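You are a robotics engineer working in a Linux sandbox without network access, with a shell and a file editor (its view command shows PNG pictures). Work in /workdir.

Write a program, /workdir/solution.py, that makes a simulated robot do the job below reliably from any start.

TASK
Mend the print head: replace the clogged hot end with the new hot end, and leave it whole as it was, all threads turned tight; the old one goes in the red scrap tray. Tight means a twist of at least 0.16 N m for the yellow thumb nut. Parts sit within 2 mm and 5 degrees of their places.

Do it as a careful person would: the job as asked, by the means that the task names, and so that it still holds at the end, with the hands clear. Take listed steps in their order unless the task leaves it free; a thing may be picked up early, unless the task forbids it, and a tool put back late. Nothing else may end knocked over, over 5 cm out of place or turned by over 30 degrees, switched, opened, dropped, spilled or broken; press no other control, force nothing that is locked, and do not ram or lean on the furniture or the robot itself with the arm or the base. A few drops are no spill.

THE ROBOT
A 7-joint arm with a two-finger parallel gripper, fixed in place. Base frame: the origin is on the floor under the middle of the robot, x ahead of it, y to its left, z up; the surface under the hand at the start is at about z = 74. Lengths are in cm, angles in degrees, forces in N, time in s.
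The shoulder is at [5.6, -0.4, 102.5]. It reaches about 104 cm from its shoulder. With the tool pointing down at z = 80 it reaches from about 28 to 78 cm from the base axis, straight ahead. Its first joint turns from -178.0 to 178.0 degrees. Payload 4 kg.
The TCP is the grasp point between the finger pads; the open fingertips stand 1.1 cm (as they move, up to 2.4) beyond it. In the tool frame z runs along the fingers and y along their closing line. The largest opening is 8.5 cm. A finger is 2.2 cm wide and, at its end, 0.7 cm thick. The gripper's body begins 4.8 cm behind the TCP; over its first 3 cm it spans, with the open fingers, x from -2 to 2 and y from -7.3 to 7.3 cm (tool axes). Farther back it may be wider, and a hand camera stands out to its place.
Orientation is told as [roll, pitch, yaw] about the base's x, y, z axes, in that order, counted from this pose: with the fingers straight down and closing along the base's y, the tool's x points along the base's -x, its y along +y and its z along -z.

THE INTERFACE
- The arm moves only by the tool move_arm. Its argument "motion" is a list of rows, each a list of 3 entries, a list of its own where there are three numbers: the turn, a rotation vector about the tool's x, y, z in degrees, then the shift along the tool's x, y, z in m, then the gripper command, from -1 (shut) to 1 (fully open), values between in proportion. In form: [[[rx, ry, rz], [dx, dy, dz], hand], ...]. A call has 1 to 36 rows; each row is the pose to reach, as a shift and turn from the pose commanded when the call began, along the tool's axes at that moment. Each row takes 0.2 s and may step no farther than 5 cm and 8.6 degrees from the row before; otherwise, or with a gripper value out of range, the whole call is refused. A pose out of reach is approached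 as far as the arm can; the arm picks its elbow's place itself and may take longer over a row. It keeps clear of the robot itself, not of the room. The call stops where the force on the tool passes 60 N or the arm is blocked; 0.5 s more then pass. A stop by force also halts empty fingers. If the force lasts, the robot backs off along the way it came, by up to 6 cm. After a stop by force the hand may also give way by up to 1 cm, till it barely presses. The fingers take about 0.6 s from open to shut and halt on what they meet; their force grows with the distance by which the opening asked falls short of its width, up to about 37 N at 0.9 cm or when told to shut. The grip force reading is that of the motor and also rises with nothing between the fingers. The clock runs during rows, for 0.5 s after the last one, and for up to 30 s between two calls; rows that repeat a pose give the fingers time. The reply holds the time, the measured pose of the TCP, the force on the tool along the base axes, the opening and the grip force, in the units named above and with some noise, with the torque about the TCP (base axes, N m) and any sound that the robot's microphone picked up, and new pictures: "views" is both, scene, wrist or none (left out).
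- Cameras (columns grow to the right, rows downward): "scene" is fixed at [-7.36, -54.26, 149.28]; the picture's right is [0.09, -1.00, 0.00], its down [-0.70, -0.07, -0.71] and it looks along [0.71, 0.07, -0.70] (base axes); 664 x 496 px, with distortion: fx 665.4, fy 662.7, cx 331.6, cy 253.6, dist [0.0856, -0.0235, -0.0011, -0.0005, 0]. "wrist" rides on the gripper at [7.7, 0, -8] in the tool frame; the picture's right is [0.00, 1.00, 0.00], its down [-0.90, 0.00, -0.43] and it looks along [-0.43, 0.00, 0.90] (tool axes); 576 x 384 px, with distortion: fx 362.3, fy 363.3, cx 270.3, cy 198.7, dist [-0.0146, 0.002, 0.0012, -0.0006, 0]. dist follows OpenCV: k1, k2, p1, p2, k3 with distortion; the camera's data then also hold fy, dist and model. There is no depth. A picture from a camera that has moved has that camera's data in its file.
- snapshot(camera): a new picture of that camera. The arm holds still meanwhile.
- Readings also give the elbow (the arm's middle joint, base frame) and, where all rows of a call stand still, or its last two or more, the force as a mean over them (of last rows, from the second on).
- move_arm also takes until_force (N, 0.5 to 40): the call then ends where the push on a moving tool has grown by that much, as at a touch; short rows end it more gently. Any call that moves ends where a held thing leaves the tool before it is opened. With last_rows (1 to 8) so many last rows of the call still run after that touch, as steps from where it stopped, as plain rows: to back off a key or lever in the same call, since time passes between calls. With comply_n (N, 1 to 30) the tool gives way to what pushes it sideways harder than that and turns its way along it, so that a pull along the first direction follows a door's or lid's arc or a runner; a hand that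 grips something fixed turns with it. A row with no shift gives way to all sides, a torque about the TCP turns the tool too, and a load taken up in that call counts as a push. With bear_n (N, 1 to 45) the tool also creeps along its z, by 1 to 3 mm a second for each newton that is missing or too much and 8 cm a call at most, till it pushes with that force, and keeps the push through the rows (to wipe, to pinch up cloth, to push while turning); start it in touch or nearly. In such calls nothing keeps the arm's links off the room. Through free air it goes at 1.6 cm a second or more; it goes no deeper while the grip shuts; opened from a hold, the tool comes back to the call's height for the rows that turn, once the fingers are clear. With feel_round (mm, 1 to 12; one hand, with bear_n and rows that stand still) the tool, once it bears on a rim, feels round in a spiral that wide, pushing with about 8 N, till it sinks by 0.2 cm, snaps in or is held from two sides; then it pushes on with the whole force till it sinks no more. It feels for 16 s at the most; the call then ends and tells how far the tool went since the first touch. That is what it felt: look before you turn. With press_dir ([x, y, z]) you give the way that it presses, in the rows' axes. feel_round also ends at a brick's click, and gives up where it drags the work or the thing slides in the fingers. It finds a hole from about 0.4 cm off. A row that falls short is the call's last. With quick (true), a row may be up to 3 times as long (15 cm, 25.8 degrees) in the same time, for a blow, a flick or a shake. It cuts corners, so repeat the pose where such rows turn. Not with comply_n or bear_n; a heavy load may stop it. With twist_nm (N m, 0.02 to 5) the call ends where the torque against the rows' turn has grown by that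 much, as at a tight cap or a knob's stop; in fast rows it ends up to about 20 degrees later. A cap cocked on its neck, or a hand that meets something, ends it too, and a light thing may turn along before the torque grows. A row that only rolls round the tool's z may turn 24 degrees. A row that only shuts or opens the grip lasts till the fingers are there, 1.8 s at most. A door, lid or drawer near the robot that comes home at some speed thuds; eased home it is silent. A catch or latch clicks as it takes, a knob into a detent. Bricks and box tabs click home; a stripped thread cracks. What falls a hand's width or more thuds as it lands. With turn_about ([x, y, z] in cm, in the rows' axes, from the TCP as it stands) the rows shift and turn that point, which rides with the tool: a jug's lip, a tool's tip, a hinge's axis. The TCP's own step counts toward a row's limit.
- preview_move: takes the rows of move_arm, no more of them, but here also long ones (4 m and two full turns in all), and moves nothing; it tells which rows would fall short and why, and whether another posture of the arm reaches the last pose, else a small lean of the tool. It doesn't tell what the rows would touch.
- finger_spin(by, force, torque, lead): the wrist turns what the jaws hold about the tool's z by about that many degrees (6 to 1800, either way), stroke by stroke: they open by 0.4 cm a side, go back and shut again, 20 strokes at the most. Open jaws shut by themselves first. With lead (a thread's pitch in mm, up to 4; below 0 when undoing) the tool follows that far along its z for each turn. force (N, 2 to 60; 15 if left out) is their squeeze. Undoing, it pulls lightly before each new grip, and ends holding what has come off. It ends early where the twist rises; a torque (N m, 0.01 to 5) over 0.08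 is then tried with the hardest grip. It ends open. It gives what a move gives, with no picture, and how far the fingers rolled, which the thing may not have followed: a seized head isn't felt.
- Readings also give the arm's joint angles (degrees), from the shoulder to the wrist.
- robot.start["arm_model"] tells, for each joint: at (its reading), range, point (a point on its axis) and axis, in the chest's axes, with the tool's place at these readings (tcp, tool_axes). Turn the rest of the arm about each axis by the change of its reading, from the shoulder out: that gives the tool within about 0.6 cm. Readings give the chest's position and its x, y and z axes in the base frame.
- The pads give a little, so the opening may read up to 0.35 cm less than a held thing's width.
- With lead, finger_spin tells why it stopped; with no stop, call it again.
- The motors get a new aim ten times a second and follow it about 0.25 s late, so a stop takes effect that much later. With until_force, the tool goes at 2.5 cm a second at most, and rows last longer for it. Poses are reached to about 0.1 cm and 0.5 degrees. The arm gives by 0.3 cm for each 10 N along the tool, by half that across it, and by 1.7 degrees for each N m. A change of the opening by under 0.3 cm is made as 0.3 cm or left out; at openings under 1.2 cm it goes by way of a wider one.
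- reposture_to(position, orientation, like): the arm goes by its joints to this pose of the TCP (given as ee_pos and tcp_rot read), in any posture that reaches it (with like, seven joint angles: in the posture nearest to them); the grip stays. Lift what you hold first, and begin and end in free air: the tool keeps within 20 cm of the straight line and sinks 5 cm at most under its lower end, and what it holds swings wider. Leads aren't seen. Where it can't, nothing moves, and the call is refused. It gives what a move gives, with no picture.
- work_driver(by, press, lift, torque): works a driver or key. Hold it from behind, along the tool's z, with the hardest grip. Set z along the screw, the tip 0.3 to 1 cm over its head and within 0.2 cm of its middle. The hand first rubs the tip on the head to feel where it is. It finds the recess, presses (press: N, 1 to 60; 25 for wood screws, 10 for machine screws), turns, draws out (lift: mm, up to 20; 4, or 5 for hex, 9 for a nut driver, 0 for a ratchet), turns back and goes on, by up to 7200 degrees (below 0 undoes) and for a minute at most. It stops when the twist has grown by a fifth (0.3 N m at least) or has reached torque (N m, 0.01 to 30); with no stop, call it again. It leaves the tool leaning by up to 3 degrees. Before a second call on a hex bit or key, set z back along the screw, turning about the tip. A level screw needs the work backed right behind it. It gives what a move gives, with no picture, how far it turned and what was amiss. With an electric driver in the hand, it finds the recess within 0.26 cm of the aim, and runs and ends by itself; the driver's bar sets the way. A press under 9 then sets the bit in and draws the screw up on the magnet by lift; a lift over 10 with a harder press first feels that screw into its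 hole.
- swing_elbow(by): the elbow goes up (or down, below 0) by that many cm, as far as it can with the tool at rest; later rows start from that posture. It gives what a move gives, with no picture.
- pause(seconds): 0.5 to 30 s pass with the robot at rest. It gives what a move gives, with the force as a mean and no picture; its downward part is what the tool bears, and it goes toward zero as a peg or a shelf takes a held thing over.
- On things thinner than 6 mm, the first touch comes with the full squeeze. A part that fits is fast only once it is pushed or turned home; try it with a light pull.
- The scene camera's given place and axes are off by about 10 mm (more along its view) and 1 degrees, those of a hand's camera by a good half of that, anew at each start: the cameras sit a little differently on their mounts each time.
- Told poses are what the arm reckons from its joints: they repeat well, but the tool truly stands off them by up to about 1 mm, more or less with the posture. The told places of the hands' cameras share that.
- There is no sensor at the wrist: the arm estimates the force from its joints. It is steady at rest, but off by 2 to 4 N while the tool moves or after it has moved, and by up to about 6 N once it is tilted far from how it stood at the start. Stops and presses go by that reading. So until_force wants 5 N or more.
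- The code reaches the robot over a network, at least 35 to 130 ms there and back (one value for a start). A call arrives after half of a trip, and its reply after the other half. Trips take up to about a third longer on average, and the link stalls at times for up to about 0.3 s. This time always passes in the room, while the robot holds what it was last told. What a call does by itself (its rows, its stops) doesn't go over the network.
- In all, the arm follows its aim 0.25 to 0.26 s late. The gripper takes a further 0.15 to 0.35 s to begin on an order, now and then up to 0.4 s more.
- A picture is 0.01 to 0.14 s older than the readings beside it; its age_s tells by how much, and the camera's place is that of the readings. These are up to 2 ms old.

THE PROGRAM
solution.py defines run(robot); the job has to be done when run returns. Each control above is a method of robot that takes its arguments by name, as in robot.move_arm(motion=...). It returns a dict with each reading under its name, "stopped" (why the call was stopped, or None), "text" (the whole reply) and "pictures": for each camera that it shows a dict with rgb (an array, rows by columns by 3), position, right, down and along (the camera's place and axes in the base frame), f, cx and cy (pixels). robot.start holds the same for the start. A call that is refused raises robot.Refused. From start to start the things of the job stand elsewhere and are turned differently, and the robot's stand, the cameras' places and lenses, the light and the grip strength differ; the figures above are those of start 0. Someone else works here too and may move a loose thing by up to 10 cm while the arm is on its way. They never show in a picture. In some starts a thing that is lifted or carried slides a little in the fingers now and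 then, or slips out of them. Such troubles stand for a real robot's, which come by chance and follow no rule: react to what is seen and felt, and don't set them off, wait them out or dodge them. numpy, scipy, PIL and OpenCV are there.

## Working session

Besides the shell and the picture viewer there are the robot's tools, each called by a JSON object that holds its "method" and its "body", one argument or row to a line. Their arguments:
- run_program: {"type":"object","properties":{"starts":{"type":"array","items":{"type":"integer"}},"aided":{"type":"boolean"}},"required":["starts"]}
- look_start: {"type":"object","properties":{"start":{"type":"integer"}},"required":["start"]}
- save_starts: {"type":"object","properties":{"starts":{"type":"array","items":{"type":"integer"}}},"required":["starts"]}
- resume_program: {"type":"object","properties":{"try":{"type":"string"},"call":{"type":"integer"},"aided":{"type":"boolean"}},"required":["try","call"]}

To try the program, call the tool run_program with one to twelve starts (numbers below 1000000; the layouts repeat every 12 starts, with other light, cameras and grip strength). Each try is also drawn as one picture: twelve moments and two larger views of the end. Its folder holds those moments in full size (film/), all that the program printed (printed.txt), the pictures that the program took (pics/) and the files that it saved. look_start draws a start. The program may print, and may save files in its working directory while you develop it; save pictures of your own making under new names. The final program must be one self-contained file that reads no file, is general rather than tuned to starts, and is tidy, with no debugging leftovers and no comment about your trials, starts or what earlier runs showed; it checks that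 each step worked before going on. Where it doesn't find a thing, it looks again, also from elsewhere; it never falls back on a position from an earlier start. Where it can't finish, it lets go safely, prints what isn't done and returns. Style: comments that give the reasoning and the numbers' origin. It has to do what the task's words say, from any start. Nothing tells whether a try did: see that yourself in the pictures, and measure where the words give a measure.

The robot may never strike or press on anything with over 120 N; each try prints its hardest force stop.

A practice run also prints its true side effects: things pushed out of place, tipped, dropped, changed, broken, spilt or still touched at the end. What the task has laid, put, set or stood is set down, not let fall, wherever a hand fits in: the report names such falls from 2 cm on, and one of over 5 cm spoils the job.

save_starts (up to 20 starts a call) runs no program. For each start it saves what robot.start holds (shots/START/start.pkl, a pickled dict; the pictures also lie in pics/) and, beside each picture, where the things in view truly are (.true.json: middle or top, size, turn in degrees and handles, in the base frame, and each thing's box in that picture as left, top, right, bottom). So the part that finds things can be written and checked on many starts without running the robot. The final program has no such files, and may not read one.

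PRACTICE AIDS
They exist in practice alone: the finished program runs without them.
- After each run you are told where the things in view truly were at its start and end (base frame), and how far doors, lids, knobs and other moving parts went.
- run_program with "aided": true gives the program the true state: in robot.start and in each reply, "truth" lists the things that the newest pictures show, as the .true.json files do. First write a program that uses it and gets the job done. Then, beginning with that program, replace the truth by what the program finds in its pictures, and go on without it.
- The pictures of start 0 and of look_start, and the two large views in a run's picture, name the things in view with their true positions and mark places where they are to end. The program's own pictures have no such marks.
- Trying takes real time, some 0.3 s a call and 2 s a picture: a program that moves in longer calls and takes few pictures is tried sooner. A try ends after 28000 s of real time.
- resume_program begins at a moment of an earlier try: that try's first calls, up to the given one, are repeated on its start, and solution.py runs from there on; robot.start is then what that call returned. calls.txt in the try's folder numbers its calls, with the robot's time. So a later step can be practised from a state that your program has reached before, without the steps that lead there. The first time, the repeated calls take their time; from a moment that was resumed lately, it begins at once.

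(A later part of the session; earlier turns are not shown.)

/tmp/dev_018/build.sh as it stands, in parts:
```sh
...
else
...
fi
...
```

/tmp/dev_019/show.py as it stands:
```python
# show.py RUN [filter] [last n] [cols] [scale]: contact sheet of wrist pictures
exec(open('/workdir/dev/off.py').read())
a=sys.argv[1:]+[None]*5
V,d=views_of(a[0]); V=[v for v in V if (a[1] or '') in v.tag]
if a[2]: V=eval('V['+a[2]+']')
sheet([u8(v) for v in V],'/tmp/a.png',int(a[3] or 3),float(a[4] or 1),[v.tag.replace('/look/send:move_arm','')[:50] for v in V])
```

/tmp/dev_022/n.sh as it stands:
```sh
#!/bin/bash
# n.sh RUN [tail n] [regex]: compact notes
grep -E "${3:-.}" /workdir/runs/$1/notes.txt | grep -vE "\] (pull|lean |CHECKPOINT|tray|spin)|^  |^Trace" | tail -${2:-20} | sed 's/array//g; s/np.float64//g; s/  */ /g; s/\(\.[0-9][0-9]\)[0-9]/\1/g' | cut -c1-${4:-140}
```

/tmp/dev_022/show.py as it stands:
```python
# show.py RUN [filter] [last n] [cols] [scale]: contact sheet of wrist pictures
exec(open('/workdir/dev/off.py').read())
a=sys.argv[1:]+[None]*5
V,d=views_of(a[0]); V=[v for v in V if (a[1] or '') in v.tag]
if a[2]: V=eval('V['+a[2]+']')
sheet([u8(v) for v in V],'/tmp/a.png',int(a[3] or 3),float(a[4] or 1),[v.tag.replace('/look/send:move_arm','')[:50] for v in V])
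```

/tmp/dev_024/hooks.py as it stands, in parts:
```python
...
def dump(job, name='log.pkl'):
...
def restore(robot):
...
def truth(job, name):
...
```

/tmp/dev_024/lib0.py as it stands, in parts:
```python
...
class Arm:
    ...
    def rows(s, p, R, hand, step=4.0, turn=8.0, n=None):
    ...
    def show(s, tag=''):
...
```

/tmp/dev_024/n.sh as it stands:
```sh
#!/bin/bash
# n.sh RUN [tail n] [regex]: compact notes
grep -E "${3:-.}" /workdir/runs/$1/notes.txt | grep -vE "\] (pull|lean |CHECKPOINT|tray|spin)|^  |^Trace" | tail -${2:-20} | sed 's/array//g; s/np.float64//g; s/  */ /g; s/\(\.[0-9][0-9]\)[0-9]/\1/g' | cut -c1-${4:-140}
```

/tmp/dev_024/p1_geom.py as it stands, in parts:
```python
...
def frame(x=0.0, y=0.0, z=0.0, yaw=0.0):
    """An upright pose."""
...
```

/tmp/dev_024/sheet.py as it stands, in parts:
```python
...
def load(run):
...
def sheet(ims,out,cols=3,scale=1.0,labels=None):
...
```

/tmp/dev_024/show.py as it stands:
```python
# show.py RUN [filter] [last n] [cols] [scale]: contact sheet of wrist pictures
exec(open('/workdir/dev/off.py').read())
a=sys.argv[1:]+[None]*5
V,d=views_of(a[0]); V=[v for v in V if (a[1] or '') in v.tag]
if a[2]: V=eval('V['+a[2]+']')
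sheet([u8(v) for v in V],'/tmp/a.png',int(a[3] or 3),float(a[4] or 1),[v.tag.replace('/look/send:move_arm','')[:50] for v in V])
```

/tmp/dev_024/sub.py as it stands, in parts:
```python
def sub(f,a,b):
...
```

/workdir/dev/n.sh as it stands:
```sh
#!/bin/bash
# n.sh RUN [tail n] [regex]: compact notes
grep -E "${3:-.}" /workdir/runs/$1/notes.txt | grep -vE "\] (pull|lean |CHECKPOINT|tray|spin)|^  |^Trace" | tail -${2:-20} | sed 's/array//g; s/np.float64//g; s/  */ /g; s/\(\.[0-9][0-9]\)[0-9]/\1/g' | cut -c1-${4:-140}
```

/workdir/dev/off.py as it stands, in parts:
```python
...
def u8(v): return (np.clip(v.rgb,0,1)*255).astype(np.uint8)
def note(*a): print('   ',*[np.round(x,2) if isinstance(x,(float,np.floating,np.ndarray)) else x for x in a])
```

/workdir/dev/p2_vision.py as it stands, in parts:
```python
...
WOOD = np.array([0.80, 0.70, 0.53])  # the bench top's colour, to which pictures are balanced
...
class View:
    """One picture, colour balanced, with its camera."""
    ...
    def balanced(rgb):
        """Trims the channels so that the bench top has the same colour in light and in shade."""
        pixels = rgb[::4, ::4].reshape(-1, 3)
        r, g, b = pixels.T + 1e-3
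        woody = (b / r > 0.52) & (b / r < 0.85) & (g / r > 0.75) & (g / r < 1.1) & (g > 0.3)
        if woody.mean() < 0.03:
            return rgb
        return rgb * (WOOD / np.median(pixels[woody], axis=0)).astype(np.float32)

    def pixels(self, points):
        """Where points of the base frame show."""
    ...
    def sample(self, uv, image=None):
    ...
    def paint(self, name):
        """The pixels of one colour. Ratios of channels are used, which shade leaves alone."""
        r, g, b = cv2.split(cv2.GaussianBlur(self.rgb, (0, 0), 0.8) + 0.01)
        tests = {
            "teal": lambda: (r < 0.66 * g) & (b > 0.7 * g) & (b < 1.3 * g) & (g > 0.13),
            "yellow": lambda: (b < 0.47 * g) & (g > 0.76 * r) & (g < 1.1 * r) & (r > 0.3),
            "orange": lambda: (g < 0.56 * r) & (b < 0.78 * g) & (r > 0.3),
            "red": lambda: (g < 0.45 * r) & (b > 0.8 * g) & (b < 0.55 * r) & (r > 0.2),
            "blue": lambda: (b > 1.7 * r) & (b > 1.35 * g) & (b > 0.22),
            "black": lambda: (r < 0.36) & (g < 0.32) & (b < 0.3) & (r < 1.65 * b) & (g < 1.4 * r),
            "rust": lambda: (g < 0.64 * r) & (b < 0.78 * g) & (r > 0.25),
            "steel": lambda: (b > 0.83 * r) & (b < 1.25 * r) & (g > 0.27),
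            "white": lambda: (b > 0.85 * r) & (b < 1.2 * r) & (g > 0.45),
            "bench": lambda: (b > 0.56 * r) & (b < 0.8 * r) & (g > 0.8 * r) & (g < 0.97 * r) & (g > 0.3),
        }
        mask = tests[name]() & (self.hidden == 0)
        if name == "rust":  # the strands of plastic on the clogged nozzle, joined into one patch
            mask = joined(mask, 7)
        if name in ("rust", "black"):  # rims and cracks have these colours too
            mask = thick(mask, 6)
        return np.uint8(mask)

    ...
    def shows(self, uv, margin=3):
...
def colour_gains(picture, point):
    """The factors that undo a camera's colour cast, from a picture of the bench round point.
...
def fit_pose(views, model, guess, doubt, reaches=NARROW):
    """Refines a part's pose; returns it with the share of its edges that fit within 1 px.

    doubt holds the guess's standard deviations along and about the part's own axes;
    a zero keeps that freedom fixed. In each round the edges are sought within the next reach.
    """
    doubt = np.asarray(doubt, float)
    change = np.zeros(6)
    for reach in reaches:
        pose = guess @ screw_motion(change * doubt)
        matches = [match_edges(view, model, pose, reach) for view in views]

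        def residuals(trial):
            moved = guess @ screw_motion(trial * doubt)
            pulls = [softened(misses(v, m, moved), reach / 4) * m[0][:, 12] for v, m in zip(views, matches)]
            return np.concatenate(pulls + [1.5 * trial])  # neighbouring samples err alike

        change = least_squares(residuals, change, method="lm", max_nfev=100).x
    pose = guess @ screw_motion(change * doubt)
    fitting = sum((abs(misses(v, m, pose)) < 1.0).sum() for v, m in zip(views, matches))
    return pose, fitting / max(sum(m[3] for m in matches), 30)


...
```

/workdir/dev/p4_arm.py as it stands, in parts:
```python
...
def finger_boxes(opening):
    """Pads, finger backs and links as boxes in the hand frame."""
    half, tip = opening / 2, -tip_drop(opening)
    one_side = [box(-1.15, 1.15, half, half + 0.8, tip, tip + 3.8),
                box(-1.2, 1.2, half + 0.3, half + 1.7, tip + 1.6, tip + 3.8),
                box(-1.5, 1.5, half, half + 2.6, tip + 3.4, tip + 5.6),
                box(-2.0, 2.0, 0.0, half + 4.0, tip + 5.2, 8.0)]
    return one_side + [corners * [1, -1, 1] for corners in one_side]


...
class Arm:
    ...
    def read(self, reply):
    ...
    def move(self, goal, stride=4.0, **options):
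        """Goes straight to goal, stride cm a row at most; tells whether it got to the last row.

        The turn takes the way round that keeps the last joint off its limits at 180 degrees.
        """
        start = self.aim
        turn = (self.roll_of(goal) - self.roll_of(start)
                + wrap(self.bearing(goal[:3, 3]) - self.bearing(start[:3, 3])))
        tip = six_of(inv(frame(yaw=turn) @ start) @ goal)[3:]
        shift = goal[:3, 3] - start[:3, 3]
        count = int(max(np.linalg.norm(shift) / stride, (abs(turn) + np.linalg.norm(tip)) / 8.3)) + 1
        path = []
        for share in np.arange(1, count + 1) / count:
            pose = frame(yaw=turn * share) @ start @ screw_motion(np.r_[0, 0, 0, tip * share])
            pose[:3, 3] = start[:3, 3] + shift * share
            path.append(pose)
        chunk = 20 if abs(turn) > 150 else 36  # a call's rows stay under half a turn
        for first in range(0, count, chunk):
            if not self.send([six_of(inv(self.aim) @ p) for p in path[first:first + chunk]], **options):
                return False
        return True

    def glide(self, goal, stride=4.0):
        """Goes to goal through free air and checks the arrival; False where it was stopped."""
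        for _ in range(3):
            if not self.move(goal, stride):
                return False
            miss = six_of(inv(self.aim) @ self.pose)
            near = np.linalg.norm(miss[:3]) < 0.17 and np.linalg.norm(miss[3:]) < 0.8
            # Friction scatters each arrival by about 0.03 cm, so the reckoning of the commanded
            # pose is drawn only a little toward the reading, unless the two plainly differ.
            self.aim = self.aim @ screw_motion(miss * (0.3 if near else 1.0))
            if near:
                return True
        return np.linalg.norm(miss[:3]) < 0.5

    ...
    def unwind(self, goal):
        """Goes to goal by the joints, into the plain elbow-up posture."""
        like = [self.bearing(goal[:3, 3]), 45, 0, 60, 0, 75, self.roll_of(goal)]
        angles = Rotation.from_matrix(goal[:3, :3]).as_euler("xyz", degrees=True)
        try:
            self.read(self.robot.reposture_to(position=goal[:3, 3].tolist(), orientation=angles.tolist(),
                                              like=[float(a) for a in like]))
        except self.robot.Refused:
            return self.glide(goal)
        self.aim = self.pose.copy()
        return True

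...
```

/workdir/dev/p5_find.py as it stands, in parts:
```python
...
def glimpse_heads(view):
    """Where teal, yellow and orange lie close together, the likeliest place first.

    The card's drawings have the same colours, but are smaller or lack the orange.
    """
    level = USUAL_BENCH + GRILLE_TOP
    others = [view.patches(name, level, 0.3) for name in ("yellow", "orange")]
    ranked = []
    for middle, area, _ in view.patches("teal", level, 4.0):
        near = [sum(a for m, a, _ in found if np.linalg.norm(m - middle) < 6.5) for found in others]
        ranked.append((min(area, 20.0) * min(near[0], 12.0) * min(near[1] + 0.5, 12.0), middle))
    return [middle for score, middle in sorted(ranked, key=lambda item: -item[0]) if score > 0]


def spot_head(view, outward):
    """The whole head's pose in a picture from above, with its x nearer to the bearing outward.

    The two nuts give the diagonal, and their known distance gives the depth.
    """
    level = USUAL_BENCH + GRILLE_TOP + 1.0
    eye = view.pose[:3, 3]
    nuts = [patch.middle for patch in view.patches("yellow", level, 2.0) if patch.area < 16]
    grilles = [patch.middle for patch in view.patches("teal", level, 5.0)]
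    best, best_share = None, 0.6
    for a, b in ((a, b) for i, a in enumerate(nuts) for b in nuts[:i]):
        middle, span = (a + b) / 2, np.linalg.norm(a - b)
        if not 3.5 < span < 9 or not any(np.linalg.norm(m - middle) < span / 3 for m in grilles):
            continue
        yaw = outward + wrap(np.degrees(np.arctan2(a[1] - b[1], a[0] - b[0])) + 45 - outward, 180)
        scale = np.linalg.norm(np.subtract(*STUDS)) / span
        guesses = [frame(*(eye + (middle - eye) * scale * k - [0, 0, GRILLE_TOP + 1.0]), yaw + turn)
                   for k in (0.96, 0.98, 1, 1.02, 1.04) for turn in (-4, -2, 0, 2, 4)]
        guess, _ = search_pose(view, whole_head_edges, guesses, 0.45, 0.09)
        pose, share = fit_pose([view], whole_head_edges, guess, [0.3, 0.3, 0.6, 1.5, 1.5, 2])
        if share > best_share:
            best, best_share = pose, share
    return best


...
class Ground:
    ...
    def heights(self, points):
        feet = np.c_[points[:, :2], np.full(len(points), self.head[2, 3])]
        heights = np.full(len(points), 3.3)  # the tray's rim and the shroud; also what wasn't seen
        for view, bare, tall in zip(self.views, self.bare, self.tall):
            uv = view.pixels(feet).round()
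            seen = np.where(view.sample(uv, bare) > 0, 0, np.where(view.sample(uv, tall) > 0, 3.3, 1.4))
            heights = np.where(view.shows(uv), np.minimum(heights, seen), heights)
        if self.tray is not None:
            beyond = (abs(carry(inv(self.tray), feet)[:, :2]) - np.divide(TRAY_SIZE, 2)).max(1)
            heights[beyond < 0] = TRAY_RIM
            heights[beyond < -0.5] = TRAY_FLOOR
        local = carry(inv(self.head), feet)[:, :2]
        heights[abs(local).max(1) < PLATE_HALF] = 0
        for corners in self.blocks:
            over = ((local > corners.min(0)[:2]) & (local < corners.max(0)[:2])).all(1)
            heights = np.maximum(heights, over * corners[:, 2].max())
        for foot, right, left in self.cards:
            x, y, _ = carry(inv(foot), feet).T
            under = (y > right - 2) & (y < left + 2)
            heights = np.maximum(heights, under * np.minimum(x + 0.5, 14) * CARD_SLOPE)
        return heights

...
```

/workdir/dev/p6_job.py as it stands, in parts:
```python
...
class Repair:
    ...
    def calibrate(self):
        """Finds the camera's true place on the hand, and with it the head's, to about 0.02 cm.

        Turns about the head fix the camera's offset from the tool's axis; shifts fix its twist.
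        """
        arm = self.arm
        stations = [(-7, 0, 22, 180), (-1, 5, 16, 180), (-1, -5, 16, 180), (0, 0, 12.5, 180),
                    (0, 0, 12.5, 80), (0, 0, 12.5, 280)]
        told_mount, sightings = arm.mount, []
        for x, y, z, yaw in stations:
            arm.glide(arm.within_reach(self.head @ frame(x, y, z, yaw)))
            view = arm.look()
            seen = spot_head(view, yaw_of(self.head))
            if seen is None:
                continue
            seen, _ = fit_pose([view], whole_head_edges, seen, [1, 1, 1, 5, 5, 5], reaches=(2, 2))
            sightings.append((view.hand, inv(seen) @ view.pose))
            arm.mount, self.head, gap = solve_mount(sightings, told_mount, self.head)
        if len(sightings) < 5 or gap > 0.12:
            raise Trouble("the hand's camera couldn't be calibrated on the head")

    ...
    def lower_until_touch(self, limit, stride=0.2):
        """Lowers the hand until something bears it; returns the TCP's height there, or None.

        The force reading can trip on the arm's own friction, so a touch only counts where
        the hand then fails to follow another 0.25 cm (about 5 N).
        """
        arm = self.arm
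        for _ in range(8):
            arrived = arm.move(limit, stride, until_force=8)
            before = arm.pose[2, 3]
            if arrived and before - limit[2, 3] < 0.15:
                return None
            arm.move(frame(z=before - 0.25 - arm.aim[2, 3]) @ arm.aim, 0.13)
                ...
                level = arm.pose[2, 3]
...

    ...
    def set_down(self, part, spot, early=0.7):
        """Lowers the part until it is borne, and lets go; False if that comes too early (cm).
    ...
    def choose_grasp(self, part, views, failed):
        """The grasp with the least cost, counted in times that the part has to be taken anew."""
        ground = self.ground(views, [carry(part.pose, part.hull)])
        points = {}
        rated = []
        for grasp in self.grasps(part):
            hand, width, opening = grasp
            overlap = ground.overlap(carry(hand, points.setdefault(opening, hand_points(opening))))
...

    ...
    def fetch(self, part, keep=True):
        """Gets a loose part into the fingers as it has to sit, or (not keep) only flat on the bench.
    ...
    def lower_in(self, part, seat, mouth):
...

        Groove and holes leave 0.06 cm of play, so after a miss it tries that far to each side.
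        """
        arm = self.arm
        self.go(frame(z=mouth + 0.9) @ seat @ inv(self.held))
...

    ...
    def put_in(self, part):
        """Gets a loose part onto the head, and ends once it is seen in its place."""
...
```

```bash
cd /workdir; cat > dev/t_cradle.py <<'E'
def run(robot):
    job = restore(robot); arm = job.arm
    arm.gains = {'wrist': 1.0, 'scene': 1.0}
    try:
        job.part = job.new; job.fetch(job.new)
        job.set_down(job.new, job.head @ frame(0, -23, 2.4), 2.0)
        note('PLACED', truth(job, 'new hot'))
        job.new.pose = job.head @ job.new.seat
        job.put_in(job.new); print('done')
    except Exception as e:
        traceback.print_exc(file=sys.stdout); note('FAILED', repr(e))
    finally: dump(job)
E
dev/build.sh t_cradle.py 024_start25 s6
```

```text
resume call 337
```

{"method": "resume_program", "body": {
  "try": "024_start25",
  "call": 337,
  "aided": true
}}

```text
start 25: the program ran to its end; ended at 744 s after 147 calls; force stops 0; side effects: none; picture: runs/028_start25/film.png
truly, at the start (base frame, cm): new hot end middle [76.4, -30.3, 75.1], turned 49.0 degrees; orange fan shroud middle [69.0, -15.0, 77.5], turned -90.0 degrees; black cooling fan middle [69.0, -15.0, 79.6], turned -90.0 degrees; teal fan grille middle [69.0, -15.0, 80.5], turned -90.0 degrees; yellow thumb nut middle [67.0, -13.0, 81.6], turned -90.0 degrees; yellow thumb nut middle [71.0, -17.0, 81.6], turned -90.0 degrees; clogged hot end middle [68.7, -15.0, 77.5], turned -90.0 degrees; red scrap tray top [73.0, 14.0, 74.4], turned -87.0 degrees
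truly, at the end (base frame, cm): new hot end middle [68.7, -15.0, 77.5], turned -90.0 degrees; orange fan shroud middle [48.1, -7.0, 75.5], turned -90.0 degrees; black cooling fan middle [50.1, -16.9, 74.5], turned -90.0 degrees; teal fan grille middle [57.1, -7.0, 74.4], turned -90.0 degrees; yellow thumb nut middle [57.0, -15.0, 74.7], turned 67.0 degrees; yellow thumb nut middle [57.0, -21.0, 74.7], turned 67.0 degrees; clogged hot end middle [72.1, 15.1, 75.5], turned -87.0 degrees; red scrap tray top [73.1, 14.0, 74.4], turned -87.0 degrees; spare part rest middle [69.0, -38.0, 75.0], turned -90.0 degrees; leaflet middle [96.6, -13.8, 87.3], turned -84.0 degrees; red scrap tray middle [73.1, 14.0, 75.4], turned -87.0 degrees
done
```

```bash
cd /workdir; dev/n.sh 028_start25 22 . 160; python3 dev/show.py 028_start25 put_in/fetch/locate/examine 0:4 4 0.8
```

```text
[396] located new hot end True [-17.55 -12.33 1.1 0. 0. -89.62] 0.0
[396] grasp new hot end ((0.15), ([ 0., 0., -0., 0., 0., -0.]), 3.5, 0, -59) 746
[400] last look 0.92 [0.00 0.01 0. 0. 0. 0.13]
[404] down None [ 0.00 0.00 -0.01 0.1 -0.1 0.23]
[413] set down new hot end 0.60
[416] PLACED [([68.7, -38.0, 76.9], -90.0, 36)]
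[428] flat new hot end 0.26 0.33 1.9
[428] leaning 0.87
[428] located new hot end False [ 0.06 -22.94 2.91 -0.00 0.80 -0.13] 0.80
[428] grasp new hot end ((0.28), ([ 0. , -0. , -0.2, 0. , -0. , -0. ]), 3.5, 12, 31) 346
[431] spot new hot end (-16, -12) 0 0.0 0.0
[436] down None [-0.06 -0.01 -0.05 0.18 -0.12 -0.09]
[447] set down new hot end 0.01
[461] flat new hot end 0.90 0.01 0.1
[461] leaning 0.73
[461] located new hot end True [-15.65 -12.06 1.1 0. 0. 0.17] 0.0
[461] grasp new hot end ((0.07), ([ 0., 0., -0., 0., 0., -0.]), 3.5, 0, 30) 490
[465] last look 0.92 [ 0.01 -0.00 0. 0. 0. 0.01]
[467] down None [ 0.00 0.03 -0.05 -0.2 0.1 -0.14]
[474] hold new hot end 1.0 [ 0.00 -0.02 0.00 0. -0.48 -0.19] [ 0.01 -0.00 0.00 0.00 -0.38 -0.04]
[478] in new hot end -0.00 [ 0.01 -0.03 0.01 -0.2 -0.01 0. ] [-0.5, 1.2, 4.1]
[484] on head new hot end 0.96 [-0.00 0.03 -0.00 -0. -0.40 -0.00]
```

View /tmp/a.png

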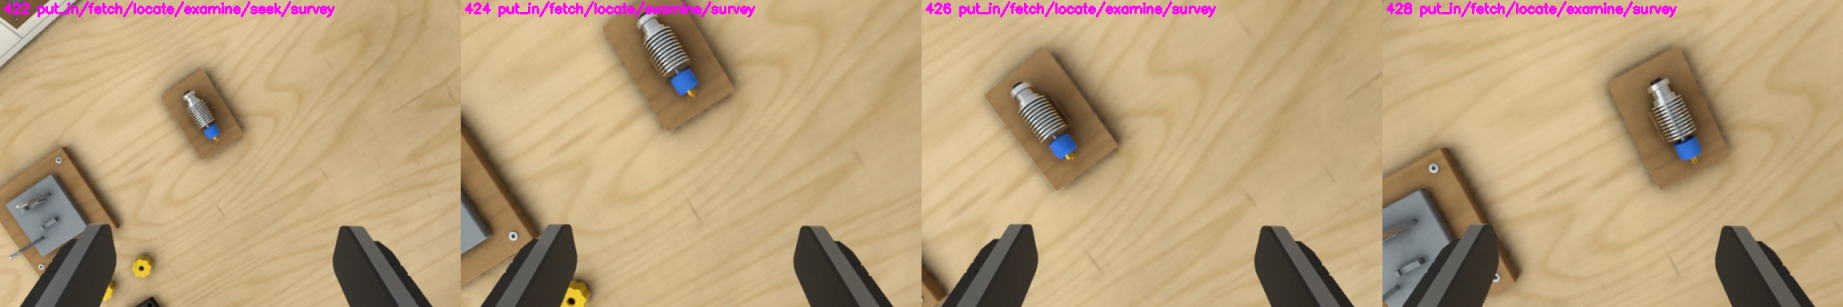

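```bash
cd /workdir; python3 - <<'E'
import sys; sys.path.insert(0,'dev')
from sub import sub
sub('p2_vision.py','''    a zero keeps that freedom fixed. In each round the edges are sought within the next reach.
''','''    a zero keeps that freedom fixed. In each round the edges are sought within the next reach.
    In plain view a part fits with 0.8 or more, and a wrong guess with 0.5 at most. The callers'
    limits lie between these, the lower the less of the part can show.
''')
sub('p2_vision.py','''        """The pixels of one colour. Ratios of channels are used, which shade leaves alone."""
''','''        """The pixels of one colour. Ratios of channels are used, which shade leaves alone.

        Each bound lies between the thing's own ratio in a balanced picture and that of its
        nearest neighbour in colour.
        """
''')
sub('p2_vision.py','''        woody = (b / r''','''        # WOOD has the ratios 0.66 and 0.88; the head's darker plate and the card fall outside.
        woody = (b / r''')
sub('p4_arm.py','''    """Pads, finger backs and links as boxes in the hand frame."""
''','''    """Pads, finger backs and links as boxes in the hand frame, a little over their told sizes."""
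''')
sub('p4_arm.py','''        count = int(max(np.linalg.norm(shift) / stride''','''        # A row may turn 8.6 degrees, and a call have 36 rows.
        count = int(max(np.linalg.norm(shift) / stride''')
sub('p4_arm.py','''        like = [self.bearing''','''        like = [self.bearing''')
sub('p4_arm.py','''        """Goes to goal through free air and checks the arrival; False where it was stopped."""
''','''        """Goes to goal through free air and checks the arrival; False where it was stopped.

        The arm reaches poses to about 0.1 cm and 0.5 degrees; over half as much again is a miss.
        """
''')
sub('p5_find.py','''    The card's drawings have the same colours, but are smaller or lack the orange.
''','''    The card's drawings have the same colours, but are smaller or lack the orange. Each area
    counts only up to about what the real part shows.
''')
sub('p5_find.py','''    The two nuts give the diagonal, and their known distance gives the depth.
''','''    The two nuts (4.3 cm2 each) give the diagonal, and their distance of 5.7 cm gives the depth.
''')
sub('p5_find.py','''            seen = np.where(view.sample(uv, bare)''','''            # Anything else is as high as the plate, a nut or the foot of the spare part's rest.
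            seen = np.where(view.sample(uv, bare)''')
sub('p6_job.py','''        Turns about the head fix the camera's offset from the tool's axis; shifts fix its twist.
''','''        Turns about the head fix the camera's offset from the tool's axis; shifts fix its twist.
        The first station keeps well off, since the head is known to only 1 cm or so by then.
''')
sub('p6_job.py','''        The force reading can trip on the arm's own friction, so a touch only counts where
        the hand then fails to follow another 0.25 cm (about 5 N).
''','''        The force reading is off by up to 6 N and can trip on the arm's own friction, so a touch
        only counts where the hand then fails to follow another 0.25 cm (about 5 N).
''')
sub('p6_job.py','''        """The grasp with the least cost, counted in times that the part has to be taken anew."""
''','''        """The grasp with the least cost, counted in times that the part has to be taken anew.

        A lean, a wound-up wrist, a hold off the middle and a narrow opening each cost a share
        of that; grazing a neighbour or repeating a grasp that has failed costs several times as much.
        """
''')
sub('p6_job.py','''        Groove and holes leave 0.06 cm of play, so after a miss it tries that far to each side.
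''','''        Groove and holes leave 0.06 cm of play, so after a miss it tries that far to each side.
        A touch tells the height to about 0.05 cm, and a miss stops 0.2 cm early or more.
''')
E
dev/build.sh; python3 /tmp/lint.py; grep -nE "note\(|\bstart [0-9]|trial|run [0-9]|truth|open\(|pickle|TODO" solution.py | head; cp solution.py /tmp/clean_029.py; rm -rf /tmp/dev_029; cp -r dev /tmp/dev_029
```

```text
unused def run
longest 112 lines 1904
365:        def residuals(trial):
366:            moved = guess @ screw_motion(trial * doubt)
368:            return np.concatenate(pulls + [1.5 * trial])  # neighbouring samples err alike
```

{"method": "run_program", "body": {
  "starts": [29,36,37,38,39,40,41,42,43,44,45,46],
  "aided": false
}}

```text
start 29: the program ran to its end; ended at 784 s after 485 calls; force stops 0; side effects: none; picture: runs/029_start29/film.png
truly, at the start (base frame, cm): new hot end middle [54.1, -28.8, 75.1], turned -127.0 degrees; orange fan shroud middle [69.0, -15.0, 77.5], turned -90.0 degrees; black cooling fan middle [69.0, -15.0, 79.6], turned -90.0 degrees; teal fan grille middle [69.0, -15.0, 80.5], turned -90.0 degrees; yellow thumb nut middle [67.0, -13.0, 81.6], turned -90.0 degrees; yellow thumb nut middle [71.0, -17.0, 81.6], turned -90.0 degrees; clogged hot end middle [68.7, -15.0, 77.5], turned -90.0 degrees; red scrap tray top [73.0, 14.0, 74.4], turned -87.0 degrees; spare part rest middle [62.0, -28.7, 75.0], turned -64.0 degrees
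truly, at the end (base frame, cm): new hot end middle [68.7, -15.1, 77.5], turned -90.0 degrees; orange fan shroud middle [69.0, -15.0, 77.5], turned -90.0 degrees; black cooling fan middle [49.0, -14.9, 74.5], turned -90.0 degrees; teal fan grille middle [57.0, -7.1, 74.4], turned -90.0 degrees; yellow thumb nut middle [57.0, -15.0, 74.7], turned 67.0 degrees; yellow thumb nut middle [56.9, -21.0, 74.7], turned 67.0 degrees; clogged hot end middle [72.2, 14.7, 75.5], turned -87.0 degrees; red scrap tray top [73.0, 14.0, 74.4], turned -87.0 degrees; spare part rest middle [62.0, -28.7, 75.0], turned -64.0 degrees; leaflet middle [94.3, -25.6, 87.3], turned -87.0 degrees
Stopped: Trouble("the cooling fan wasn't found"). Not done: put on the cooling fan; put on the fan grille; put on the near thumb nut; put on the far thumb nut; check the result.

start 36: the program ran to its end; ended at 1150 s after 692 calls; force stops 0; side effects: none; picture: runs/029_start36/film.png
truly, at the start (base frame, cm): new hot end middle [40.7, -71.4, 75.1], turned -115.0 degrees; orange fan shroud middle [45.3, -52.3, 77.5], turned -135.0 degrees; black cooling fan middle [45.3, -52.3, 79.6], turned -135.0 degrees; teal fan grille middle [45.3, -52.3, 80.5], turned -135.0 degrees; yellow thumb nut middle [45.3, -49.5, 81.6], turned -135.0 degrees; yellow thumb nut middle [45.3, -55.2, 81.6], turned -135.0 degrees; clogged hot end middle [45.0, -52.1, 77.5], turned -135.0 degrees; red scrap tray top [68.6, -34.6, 74.4], turned -132.0 degrees; red scrap tray middle [68.6, -34.6, 75.4], turned -132.0 degrees
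truly, at the end (base frame, cm): new hot end middle [45.1, -52.1, 77.5], turned -135.0 degrees; orange fan shroud middle [45.2, -52.3, 77.5], turned -135.0 degrees; black cooling fan middle [45.3, -52.3, 79.6], turned -135.0 degrees; teal fan grille middle [45.3, -52.4, 80.5], turned -135.0 degrees; yellow thumb nut middle [45.3, -49.5, 81.6], turned 162.0 degrees; yellow thumb nut middle [45.3, -55.2, 81.6], turned 155.0 degrees; clogged hot end middle [67.9, -34.2, 75.5], turned -132.0 degrees; spare part rest middle [29.0, -68.6, 75.0], turned -135.0 degrees; leaflet middle [65.1, -72.4, 87.3], turned -137.0 degrees; red scrap tray middle [68.6, -34.6, 75.4], turned -132.0 degrees
The new hot end is in, the head is whole with both nuts tight, and the old one lies in the tray.

start 37: the program ran to its end; ended at 1330 s after 828 calls; force stops 0; side effects: none; picture: runs/029_start37/film.png
truly, at the start (base frame, cm): new hot end middle [76.4, -30.3, 75.1], turned 49.0 degrees; orange fan shroud middle [69.0, -15.0, 77.5], turned -90.0 degrees; black cooling fan middle [69.0, -15.0, 79.6], turned -90.0 degrees; teal fan grille middle [69.0, -15.0, 80.5], turned -90.0 degrees; yellow thumb nut middle [67.0, -13.0, 81.6], turned -90.0 degrees; yellow thumb nut middle [71.0, -17.0, 81.6], turned -90.0 degrees; clogged hot end middle [68.7, -15.0, 77.5], turned -90.0 degrees; red scrap tray top [73.0, 14.0, 74.4], turned -87.0 degrees; red scrap tray middle [73.0, 14.0, 75.4], turned -87.0 degrees
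truly, at the end (base frame, cm): new hot end middle [68.7, -15.0, 77.5], turned -90.0 degrees; orange fan shroud middle [69.0, -15.0, 77.5], turned -90.0 degrees; black cooling fan middle [69.0, -15.1, 79.6], turned -90.0 degrees; teal fan grille middle [69.0, -15.0, 80.5], turned -90.0 degrees; yellow thumb nut middle [67.0, -13.0, 81.6], turned 172.0 degrees; yellow thumb nut middle [71.0, -17.0, 81.6], turned 31.0 degrees; clogged hot end middle [72.3, 13.9, 75.5], turned -87.0 degrees; red scrap tray top [73.0, 14.0, 74.4], turned -87.0 degrees; spare part rest middle [69.0, -38.0, 75.0], turned -90.0 degrees; leaflet middle [96.6, -13.8, 87.3], turned -84.0 degrees; red scrap tray middle [73.0, 14.0, 75.4], turned -87.0 degrees
The new hot end is in, the head is whole with both nuts tight, and the old one lies in the tray.

start 38: the program ran to its end; ended at 1140 s after 698 calls; force stops 0; side effects: none; picture: runs/029_start38/film.png
truly, at the start (base frame, cm): new hot end middle [47.0, -65.6, 75.1], turned -61.0 degrees; orange fan shroud middle [38.2, -59.4, 77.5], turned -135.0 degrees; black cooling fan middle [38.2, -59.4, 79.6], turned -135.0 degrees; teal fan grille middle [38.2, -59.4, 80.5], turned -135.0 degrees; yellow thumb nut middle [38.2, -56.6, 81.6], turned -135.0 degrees; yellow thumb nut middle [38.2, -62.2, 81.6], turned -135.0 degrees; clogged hot end middle [38.0, -59.2, 77.5], turned -135.0 degrees; red scrap tray top [61.5, -41.7, 74.4], turned -132.0 degrees
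truly, at the end (base frame, cm): new hot end middle [38.0, -59.2, 77.5], turned -135.0 degrees; orange fan shroud middle [38.2, -59.5, 77.5], turned -135.0 degrees; black cooling fan middle [38.2, -59.5, 79.6], turned -135.0 degrees; teal fan grille middle [38.2, -59.4, 80.5], turned -135.0 degrees; yellow thumb nut middle [38.2, -56.6, 81.6], turned 151.0 degrees; yellow thumb nut middle [38.2, -62.2, 81.6], turned 147.0 degrees; clogged hot end middle [60.6, -41.6, 75.5], turned -132.0 degrees; red scrap tray top [61.5, -41.7, 74.4], turned -132.0 degrees; spare part rest middle [21.9, -75.7, 75.0], turned -135.0 degrees; leaflet middle [63.8, -69.3, 87.3], turned -138.0 degrees; red scrap tray middle [61.5, -41.7, 75.4], turned -132.0 degrees
The new hot end is in, the head is whole with both nuts tight, and the old one lies in the tray.

start 39: the program ran to its end; ended at 1369 s after 825 calls; force stops 0; side effects: none; picture: runs/029_start39/film.png
truly, at the start (base frame, cm): new hot end middle [26.2, -74.7, 75.4], turned -144.0 degrees; orange fan shroud middle [38.2, -59.4, 77.5], turned -135.0 degrees; black cooling fan middle [38.2, -59.4, 79.6], turned -135.0 degrees; teal fan grille middle [38.2, -59.4, 80.5], turned -135.0 degrees; yellow thumb nut middle [38.2, -56.6, 81.6], turned -135.0 degrees; yellow thumb nut middle [38.2, -62.2, 81.6], turned -135.0 degrees; clogged hot end middle [38.0, -59.2, 77.5], turned -135.0 degrees; red scrap tray top [61.5, -41.7, 74.4], turned -132.0 degrees; red scrap tray middle [61.5, -41.7, 75.4], turned -132.0 degrees
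truly, at the end (base frame, cm): new hot end middle [37.9, -59.2, 77.5], turned -135.0 degrees; orange fan shroud middle [38.2, -59.4, 77.5], turned -135.0 degrees; black cooling fan middle [38.2, -59.4, 79.6], turned -135.0 degrees; teal fan grille middle [38.2, -59.4, 80.5], turned -135.0 degrees; yellow thumb nut middle [38.2, -56.6, 81.6], turned 145.0 degrees; yellow thumb nut middle [38.2, -62.2, 81.6], turned -119.0 degrees; clogged hot end middle [60.3, -41.8, 75.5], turned -132.0 degrees; red scrap tray top [61.5, -41.7, 74.4], turned -132.0 degrees; spare part rest middle [32.8, -76.6, 75.0], turned -118.0 degrees; leaflet middle [59.4, -77.7, 87.3], turned -135.0 degrees; red scrap tray middle [61.5, -41.7, 75.4], turned -132.0 degrees
The new hot end is in, the head is whole with both nuts tight, and the old one lies in the tray.

start 40: the program ran to its end; ended at 1106 s after 639 calls; force stops 0; side effects: none; picture: runs/029_start40/film.png
truly, at the start (base frame, cm): new hot end middle [58.2, -31.3, 75.1], turned 164.0 degrees; orange fan shroud middle [69.0, -25.0, 77.5], turned -90.0 degrees; black cooling fan middle [69.0, -25.0, 79.6], turned -90.0 degrees; teal fan grille middle [69.0, -25.0, 80.5], turned -90.0 degrees; yellow thumb nut middle [67.0, -23.0, 81.6], turned -90.0 degrees; yellow thumb nut middle [71.0, -27.0, 81.6], turned -90.0 degrees; clogged hot end middle [68.7, -25.0, 77.5], turned -90.0 degrees; red scrap tray top [73.0, 4.0, 74.4], turned -87.0 degrees; red scrap tray middle [73.0, 4.0, 75.4], turned -87.0 degrees
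truly, at the end (base frame, cm): new hot end middle [68.7, -25.0, 77.5], turned 90.0 degrees; orange fan shroud middle [69.0, -25.0, 77.5], turned -90.0 degrees; black cooling fan middle [69.0, -25.1, 79.6], turned -90.0 degrees; teal fan grille middle [69.0, -25.1, 80.5], turned -90.0 degrees; yellow thumb nut middle [67.0, -23.0, 81.6], turned -121.0 degrees; yellow thumb nut middle [71.0, -27.0, 81.6], turned -128.0 degrees; clogged hot end middle [72.1, 3.9, 75.5], turned -87.0 degrees; red scrap tray top [73.1, 4.0, 74.4], turned -87.0 degrees; leaflet middle [92.1, -30.6, 87.3], turned -101.0 degrees; spare part rest middle [69.0, -48.0, 75.0], turned -90.0 degrees; red scrap tray middle [73.1, 4.0, 75.4], turned -87.0 degrees
The new hot end is in, the head is whole with both nuts tight, and the old one lies in the tray.

start 41: the program ran to its end; ended at 1135 s after 720 calls; force stops 0; side effects: none; picture: runs/029_start41/film.png
truly, at the start (base frame, cm): new hot end middle [54.1, -28.8, 75.1], turned -127.0 degrees; orange fan shroud middle [69.0, -15.0, 77.5], turned -90.0 degrees; black cooling fan middle [69.0, -15.0, 79.6], turned -90.0 degrees; teal fan grille middle [69.0, -15.0, 80.5], turned -90.0 degrees; yellow thumb nut middle [67.0, -13.0, 81.6], turned -90.0 degrees; yellow thumb nut middle [71.0, -17.0, 81.6], turned -90.0 degrees; clogged hot end middle [68.7, -15.0, 77.5], turned -90.0 degrees; red scrap tray top [73.0, 14.0, 74.4], turned -87.0 degrees; spare part rest middle [62.0, -28.7, 75.0], turned -64.0 degrees
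truly, at the end (base frame, cm): new hot end middle [68.7, -15.1, 77.5], turned -90.0 degrees; orange fan shroud middle [69.0, -15.0, 77.5], turned -90.0 degrees; black cooling fan middle [69.0, -15.0, 79.6], turned -90.0 degrees; teal fan grille middle [69.0, -15.1, 80.5], turned -90.0 degrees; yellow thumb nut middle [67.0, -13.0, 81.6], turned -163.0 degrees; yellow thumb nut middle [71.0, -17.0, 81.6], turned -166.0 degrees; clogged hot end middle [72.3, 13.2, 75.5], turned -87.0 degrees; spare part rest middle [62.0, -28.7, 75.0], turned -64.0 degrees; leaflet middle [94.3, -25.6, 87.3], turned -87.0 degrees; red scrap tray middle [73.0, 14.0, 75.4], turned -87.0 degrees
The new hot end is in, the head is whole with both nuts tight, and the old one lies in the tray.

start 42: the program ran to its end; ended at 1265 s after 742 calls; force stops 0; side effects: none; picture: runs/029_start42/film.png
truly, at the start (base frame, cm): new hot end middle [16.4, -70.1, 75.1], turned 75.0 degrees; orange fan shroud middle [38.2, -59.4, 77.5], turned -135.0 degrees; black cooling fan middle [38.2, -59.4, 79.6], turned -135.0 degrees; teal fan grille middle [38.2, -59.4, 80.5], turned -135.0 degrees; yellow thumb nut middle [38.2, -56.6, 81.6], turned -135.0 degrees; yellow thumb nut middle [38.2, -62.2, 81.6], turned -135.0 degrees; clogged hot end middle [38.0, -59.2, 77.5], turned -135.0 degrees; red scrap tray top [61.5, -41.7, 74.4], turned -132.0 degrees
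truly, at the end (base frame, cm): new hot end middle [38.0, -59.2, 77.5], turned -135.0 degrees; orange fan shroud middle [38.2, -59.4, 77.5], turned -135.0 degrees; black cooling fan middle [38.2, -59.4, 79.6], turned -135.0 degrees; teal fan grille middle [38.2, -59.3, 80.5], turned -135.0 degrees; yellow thumb nut middle [38.2, -56.6, 81.6], turned 154.0 degrees; yellow thumb nut middle [38.2, -62.2, 81.6], turned -171.0 degrees; clogged hot end middle [60.5, -41.6, 75.5], turned -132.0 degrees; red scrap tray top [61.6, -41.7, 74.4], turned -132.0 degrees; leaflet middle [49.8, -84.2, 87.3], turned -127.0 degrees; spare part rest middle [18.0, -77.0, 75.0], turned -146.0 degrees; red scrap tray middle [61.6, -41.7, 75.4], turned -132.0 degrees
The new hot end is in, the head is whole with both nuts tight, and the old one lies in the tray.

start 43: the program ran to its end; ended at 1225 s after 771 calls; force stops 0; side effects: none; picture: runs/029_start43/film.png
truly, at the start (base frame, cm): new hot end middle [60.3, -12.8, 75.1], turned 99.0 degrees; orange fan shroud middle [69.0, -5.0, 77.5], turned -90.0 degrees; black cooling fan middle [69.0, -5.0, 79.6], turned -90.0 degrees; teal fan grille middle [69.0, -5.0, 80.5], turned -90.0 degrees; yellow thumb nut middle [67.0, -3.0, 81.6], turned -90.0 degrees; yellow thumb nut middle [71.0, -7.0, 81.6], turned -90.0 degrees; clogged hot end middle [68.7, -5.0, 77.5], turned -90.0 degrees; red scrap tray top [73.0, 24.0, 74.4], turned -87.0 degrees
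truly, at the end (base frame, cm): new hot end middle [68.7, -5.0, 77.5], turned -90.0 degrees; orange fan shroud middle [69.0, -5.0, 77.5], turned -90.0 degrees; black cooling fan middle [69.1, -5.0, 79.6], turned -90.0 degrees; teal fan grille middle [69.0, -5.0, 80.5], turned -90.0 degrees; yellow thumb nut middle [67.0, -3.0, 81.6], turned -148.0 degrees; yellow thumb nut middle [71.0, -7.0, 81.6], turned -163.0 degrees; clogged hot end middle [72.3, 23.4, 75.5], turned -88.0 degrees; red scrap tray top [73.0, 24.0, 74.4], turned -87.0 degrees; spare part rest middle [69.0, -28.0, 75.0], turned -90.0 degrees; leaflet middle [93.9, -14.9, 87.3], turned -88.0 degrees; red scrap tray middle [73.0, 24.0, 75.4], turned -87.0 degrees
The new hot end is in, the head is whole with both nuts tight, and the old one lies in the tray.

start 44: the program ran to its end; ended at 1169 s after 708 calls; force stops 0; side effects: none; picture: runs/029_start44/film.png
truly, at the start (base frame, cm): new hot end middle [70.0, -6.7, 75.3], turned 154.0 degrees; orange fan shroud middle [69.0, -15.0, 77.5], turned -90.0 degrees; black cooling fan middle [69.0, -15.0, 79.6], turned -90.0 degrees; teal fan grille middle [69.0, -15.0, 80.5], turned -90.0 degrees; yellow thumb nut middle [67.0, -13.0, 81.6], turned -90.0 degrees; yellow thumb nut middle [71.0, -17.0, 81.6], turned -90.0 degrees; clogged hot end middle [68.7, -15.0, 77.5], turned -90.0 degrees; red scrap tray top [73.0, 14.0, 74.4], turned -87.0 degrees
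truly, at the end (base frame, cm): new hot end middle [68.7, -15.1, 77.5], turned -90.0 degrees; orange fan shroud middle [69.0, -15.1, 77.5], turned -90.0 degrees; black cooling fan middle [69.0, -15.0, 79.6], turned -90.0 degrees; teal fan grille middle [68.9, -15.0, 80.5], turned -90.0 degrees; yellow thumb nut middle [67.0, -13.0, 81.6], turned -158.0 degrees; yellow thumb nut middle [71.0, -17.0, 81.6], turned -166.0 degrees; clogged hot end middle [72.2, 13.9, 75.5], turned -87.0 degrees; red scrap tray top [73.0, 14.0, 74.4], turned -87.0 degrees; spare part rest middle [69.0, -38.0, 75.0], turned -90.0 degrees; leaflet middle [96.5, -7.0, 87.3], turned -97.0 degrees; red scrap tray middle [73.0, 14.0, 75.4], turned -87.0 degrees
The new hot end is in, the head is whole with both nuts tight, and the old one lies in the tray.

start 45: the program ran to its end; ended at 1094 s after 683 calls; force stops 0; side effects: none; picture: runs/029_start45/film.png
truly, at the start (base frame, cm): new hot end middle [67.6, -34.7, 75.1], turned 127.0 degrees; orange fan shroud middle [69.0, 0.0, 77.5], turned -90.0 degrees; black cooling fan middle [69.0, 0.0, 79.6], turned -90.0 degrees; teal fan grille middle [69.0, 0.0, 80.5], turned -90.0 degrees; yellow thumb nut middle [67.0, 2.0, 81.6], turned -90.0 degrees; yellow thumb nut middle [71.0, -2.0, 81.6], turned -90.0 degrees; clogged hot end middle [68.7, 0.0, 77.5], turned -90.0 degrees; red scrap tray top [73.0, 29.0, 74.4], turned -87.0 degrees
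truly, at the end (base frame, cm): new hot end middle [68.7, 0.0, 77.5], turned -91.0 degrees; orange fan shroud middle [69.1, 0.0, 77.5], turned -90.0 degrees; black cooling fan middle [69.0, 0.0, 79.6], turned -90.0 degrees; teal fan grille middle [69.0, 0.0, 80.5], turned -90.0 degrees; yellow thumb nut middle [67.0, 2.0, 81.6], turned 169.0 degrees; yellow thumb nut middle [71.0, -2.0, 81.6], turned -153.0 degrees; clogged hot end middle [72.3, 28.3, 75.5], turned -87.0 degrees; spare part rest middle [69.9, -27.7, 75.0], turned -87.0 degrees; leaflet middle [98.2, 7.4, 87.3], turned -83.0 degrees; red scrap tray middle [73.1, 29.0, 75.4], turned -87.0 degrees
The new hot end is in, the head is whole with both nuts tight, and the old one lies in the tray.

start 46: the program ran to its end; ended at 1174 s after 703 calls; force stops 0; side effects: none; picture: runs/029_start46/film.png
truly, at the start (base frame, cm): new hot end middle [66.0, 8.7, 75.1], turned 108.0 degrees; orange fan shroud middle [74.0, 0.0, 77.5], turned -90.0 degrees; black cooling fan middle [74.0, 0.0, 79.6], turned -90.0 degrees; teal fan grille middle [74.0, 0.0, 80.5], turned -90.0 degrees; yellow thumb nut middle [72.0, 2.0, 81.6], turned -90.0 degrees; yellow thumb nut middle [76.0, -2.0, 81.6], turned -90.0 degrees; clogged hot end middle [73.7, 0.0, 77.5], turned -90.0 degrees; red scrap tray top [78.0, 29.0, 74.4], turned -87.0 degrees
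truly, at the end (base frame, cm): new hot end middle [73.7, 0.0, 77.5], turned -90.0 degrees; orange fan shroud middle [74.0, 0.0, 77.5], turned -90.0 degrees; black cooling fan middle [74.1, 0.0, 79.6], turned -90.0 degrees; teal fan grille middle [74.0, 0.0, 80.5], turned -90.0 degrees; yellow thumb nut middle [72.0, 2.0, 81.6], turned 173.0 degrees; yellow thumb nut middle [76.0, -2.0, 81.6], turned -152.0 degrees; clogged hot end middle [77.5, 28.9, 75.5], turned -87.0 degrees; red scrap tray top [78.0, 29.0, 74.4], turned -87.0 degrees; leaflet middle [91.7, -4.4, 87.3], turned -87.0 degrees; spare part rest middle [74.0, -23.0, 75.0], turned -90.0 degrees; red scrap tray middle [78.0, 29.0, 75.4], turned -87.0 degrees
The new hot end is in, the head is whole with both nuts tight, and the old one lies in the tray.
```

```bash
cd /workdir; ls runs/029_start29/pics | grep wrist.png | tail -24 | tr '\n' ' '; cat runs/029_start29/pics/$(ls runs/029_start29/pics | grep wrist.json | tail -1) | head -c 600; cat > /tmp/w5.py <<'E'
exec(open('/tmp/g.py').read())
import glob,json
def pic(f):
    p=json.load(open(f[:-3]+'json')); p['rgb']=cv2.imread(f)[:,:,::-1].copy(); return p
s=pickle.load(open('runs/024_start29/log.pkl','rb'))['log'][0][2]
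G=colour_gains(s['pictures']['wrist'],np.r_[s['ee_pos'][:2],74]); print(G)
F=sorted(glob.glob('runs/029_start29/pics/*wrist.png'))
ims=[]
for f in (F[-18],F[-16]):
    p=pic(f); v=View(p,G); ims+=[p['rgb'],u8(v),cv2.cvtColor(v.paint('black')*255,cv2.COLOR_GRAY2RGB)]
    u=v.pixels(np.array([[49+a,-14.9+b,75] for a,b in ((2.2,2.2),(-2.2,2.2),(1.5,0),(0,1.5),(-1.5,0),(0,-2.4))])); print(np.round(v.sample(u,cv2.GaussianBlur(v.rgb,(0,0),1)),2).tolist())
sheet(ims,'/tmp/a.png',3,1)
E
python3 /tmp/w5.py
```

```text
464_wrist.png 466_wrist.png 468_wrist.png 470_wrist.png 476_wrist.png 478_wrist.png 480_wrist.png 482_wrist.png 485_wrist.png 491_wrist.png 497_wrist.png 500_wrist.png 502_wrist.png 504_wrist.png 506_wrist.png 508_wrist.png 510_wrist.png 512_wrist.png 517_wrist.png 519_wrist.png 526_wrist.png 531_wrist.png 533_wrist.png 537_wrist.png {"position": [70.2, -50.23, 111.4], "right": [-0.6183, -0.7859, -0.0001], "down": [-0.7847, 0.6175, 0.0541], "along": [-0.0425, 0.0335, -0.9985], "f": 362.3, "cx": 270.3, "cy": 198.7, "fy": 363.3, "dist": [-0.0146, 0.002, 0.0012, -0.0006, 0], "model": "radial", "age_s": 0.087}[1.236 0.902 0.723]
[[0.5600000023841858, 0.49000000953674316, 0.3700000047683716], [0.6800000071525574, 0.5899999737739563, 0.4399999976158142], [0.09000000357627869, 0.10000000149011612, 0.11999999731779099], [0.07999999821186066, 0.10000000149011612, 0.11999999731779099], [0.019999999552965164, 0.03999999910593033, 0.05000000074505806], [0.05000000074505806, 0.07000000029802322, 0.09000000357627869]]
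[[0.1599999964237213, 0.17000000178813934, 0.18000000715255737], [0.6299999952316284, 0.5299999713897705, 0.38999998569488525], [0.3700000047683716, 0.3799999952316284, 0.3799999952316284], [0.05000000074505806, 0.07999999821186066, 0.09000000357627869], [0.10000000149011612, 0.11999999731779099, 0.12999999523162842], [0.5699999928474426, 0.5, 0.3700000047683716]]
```

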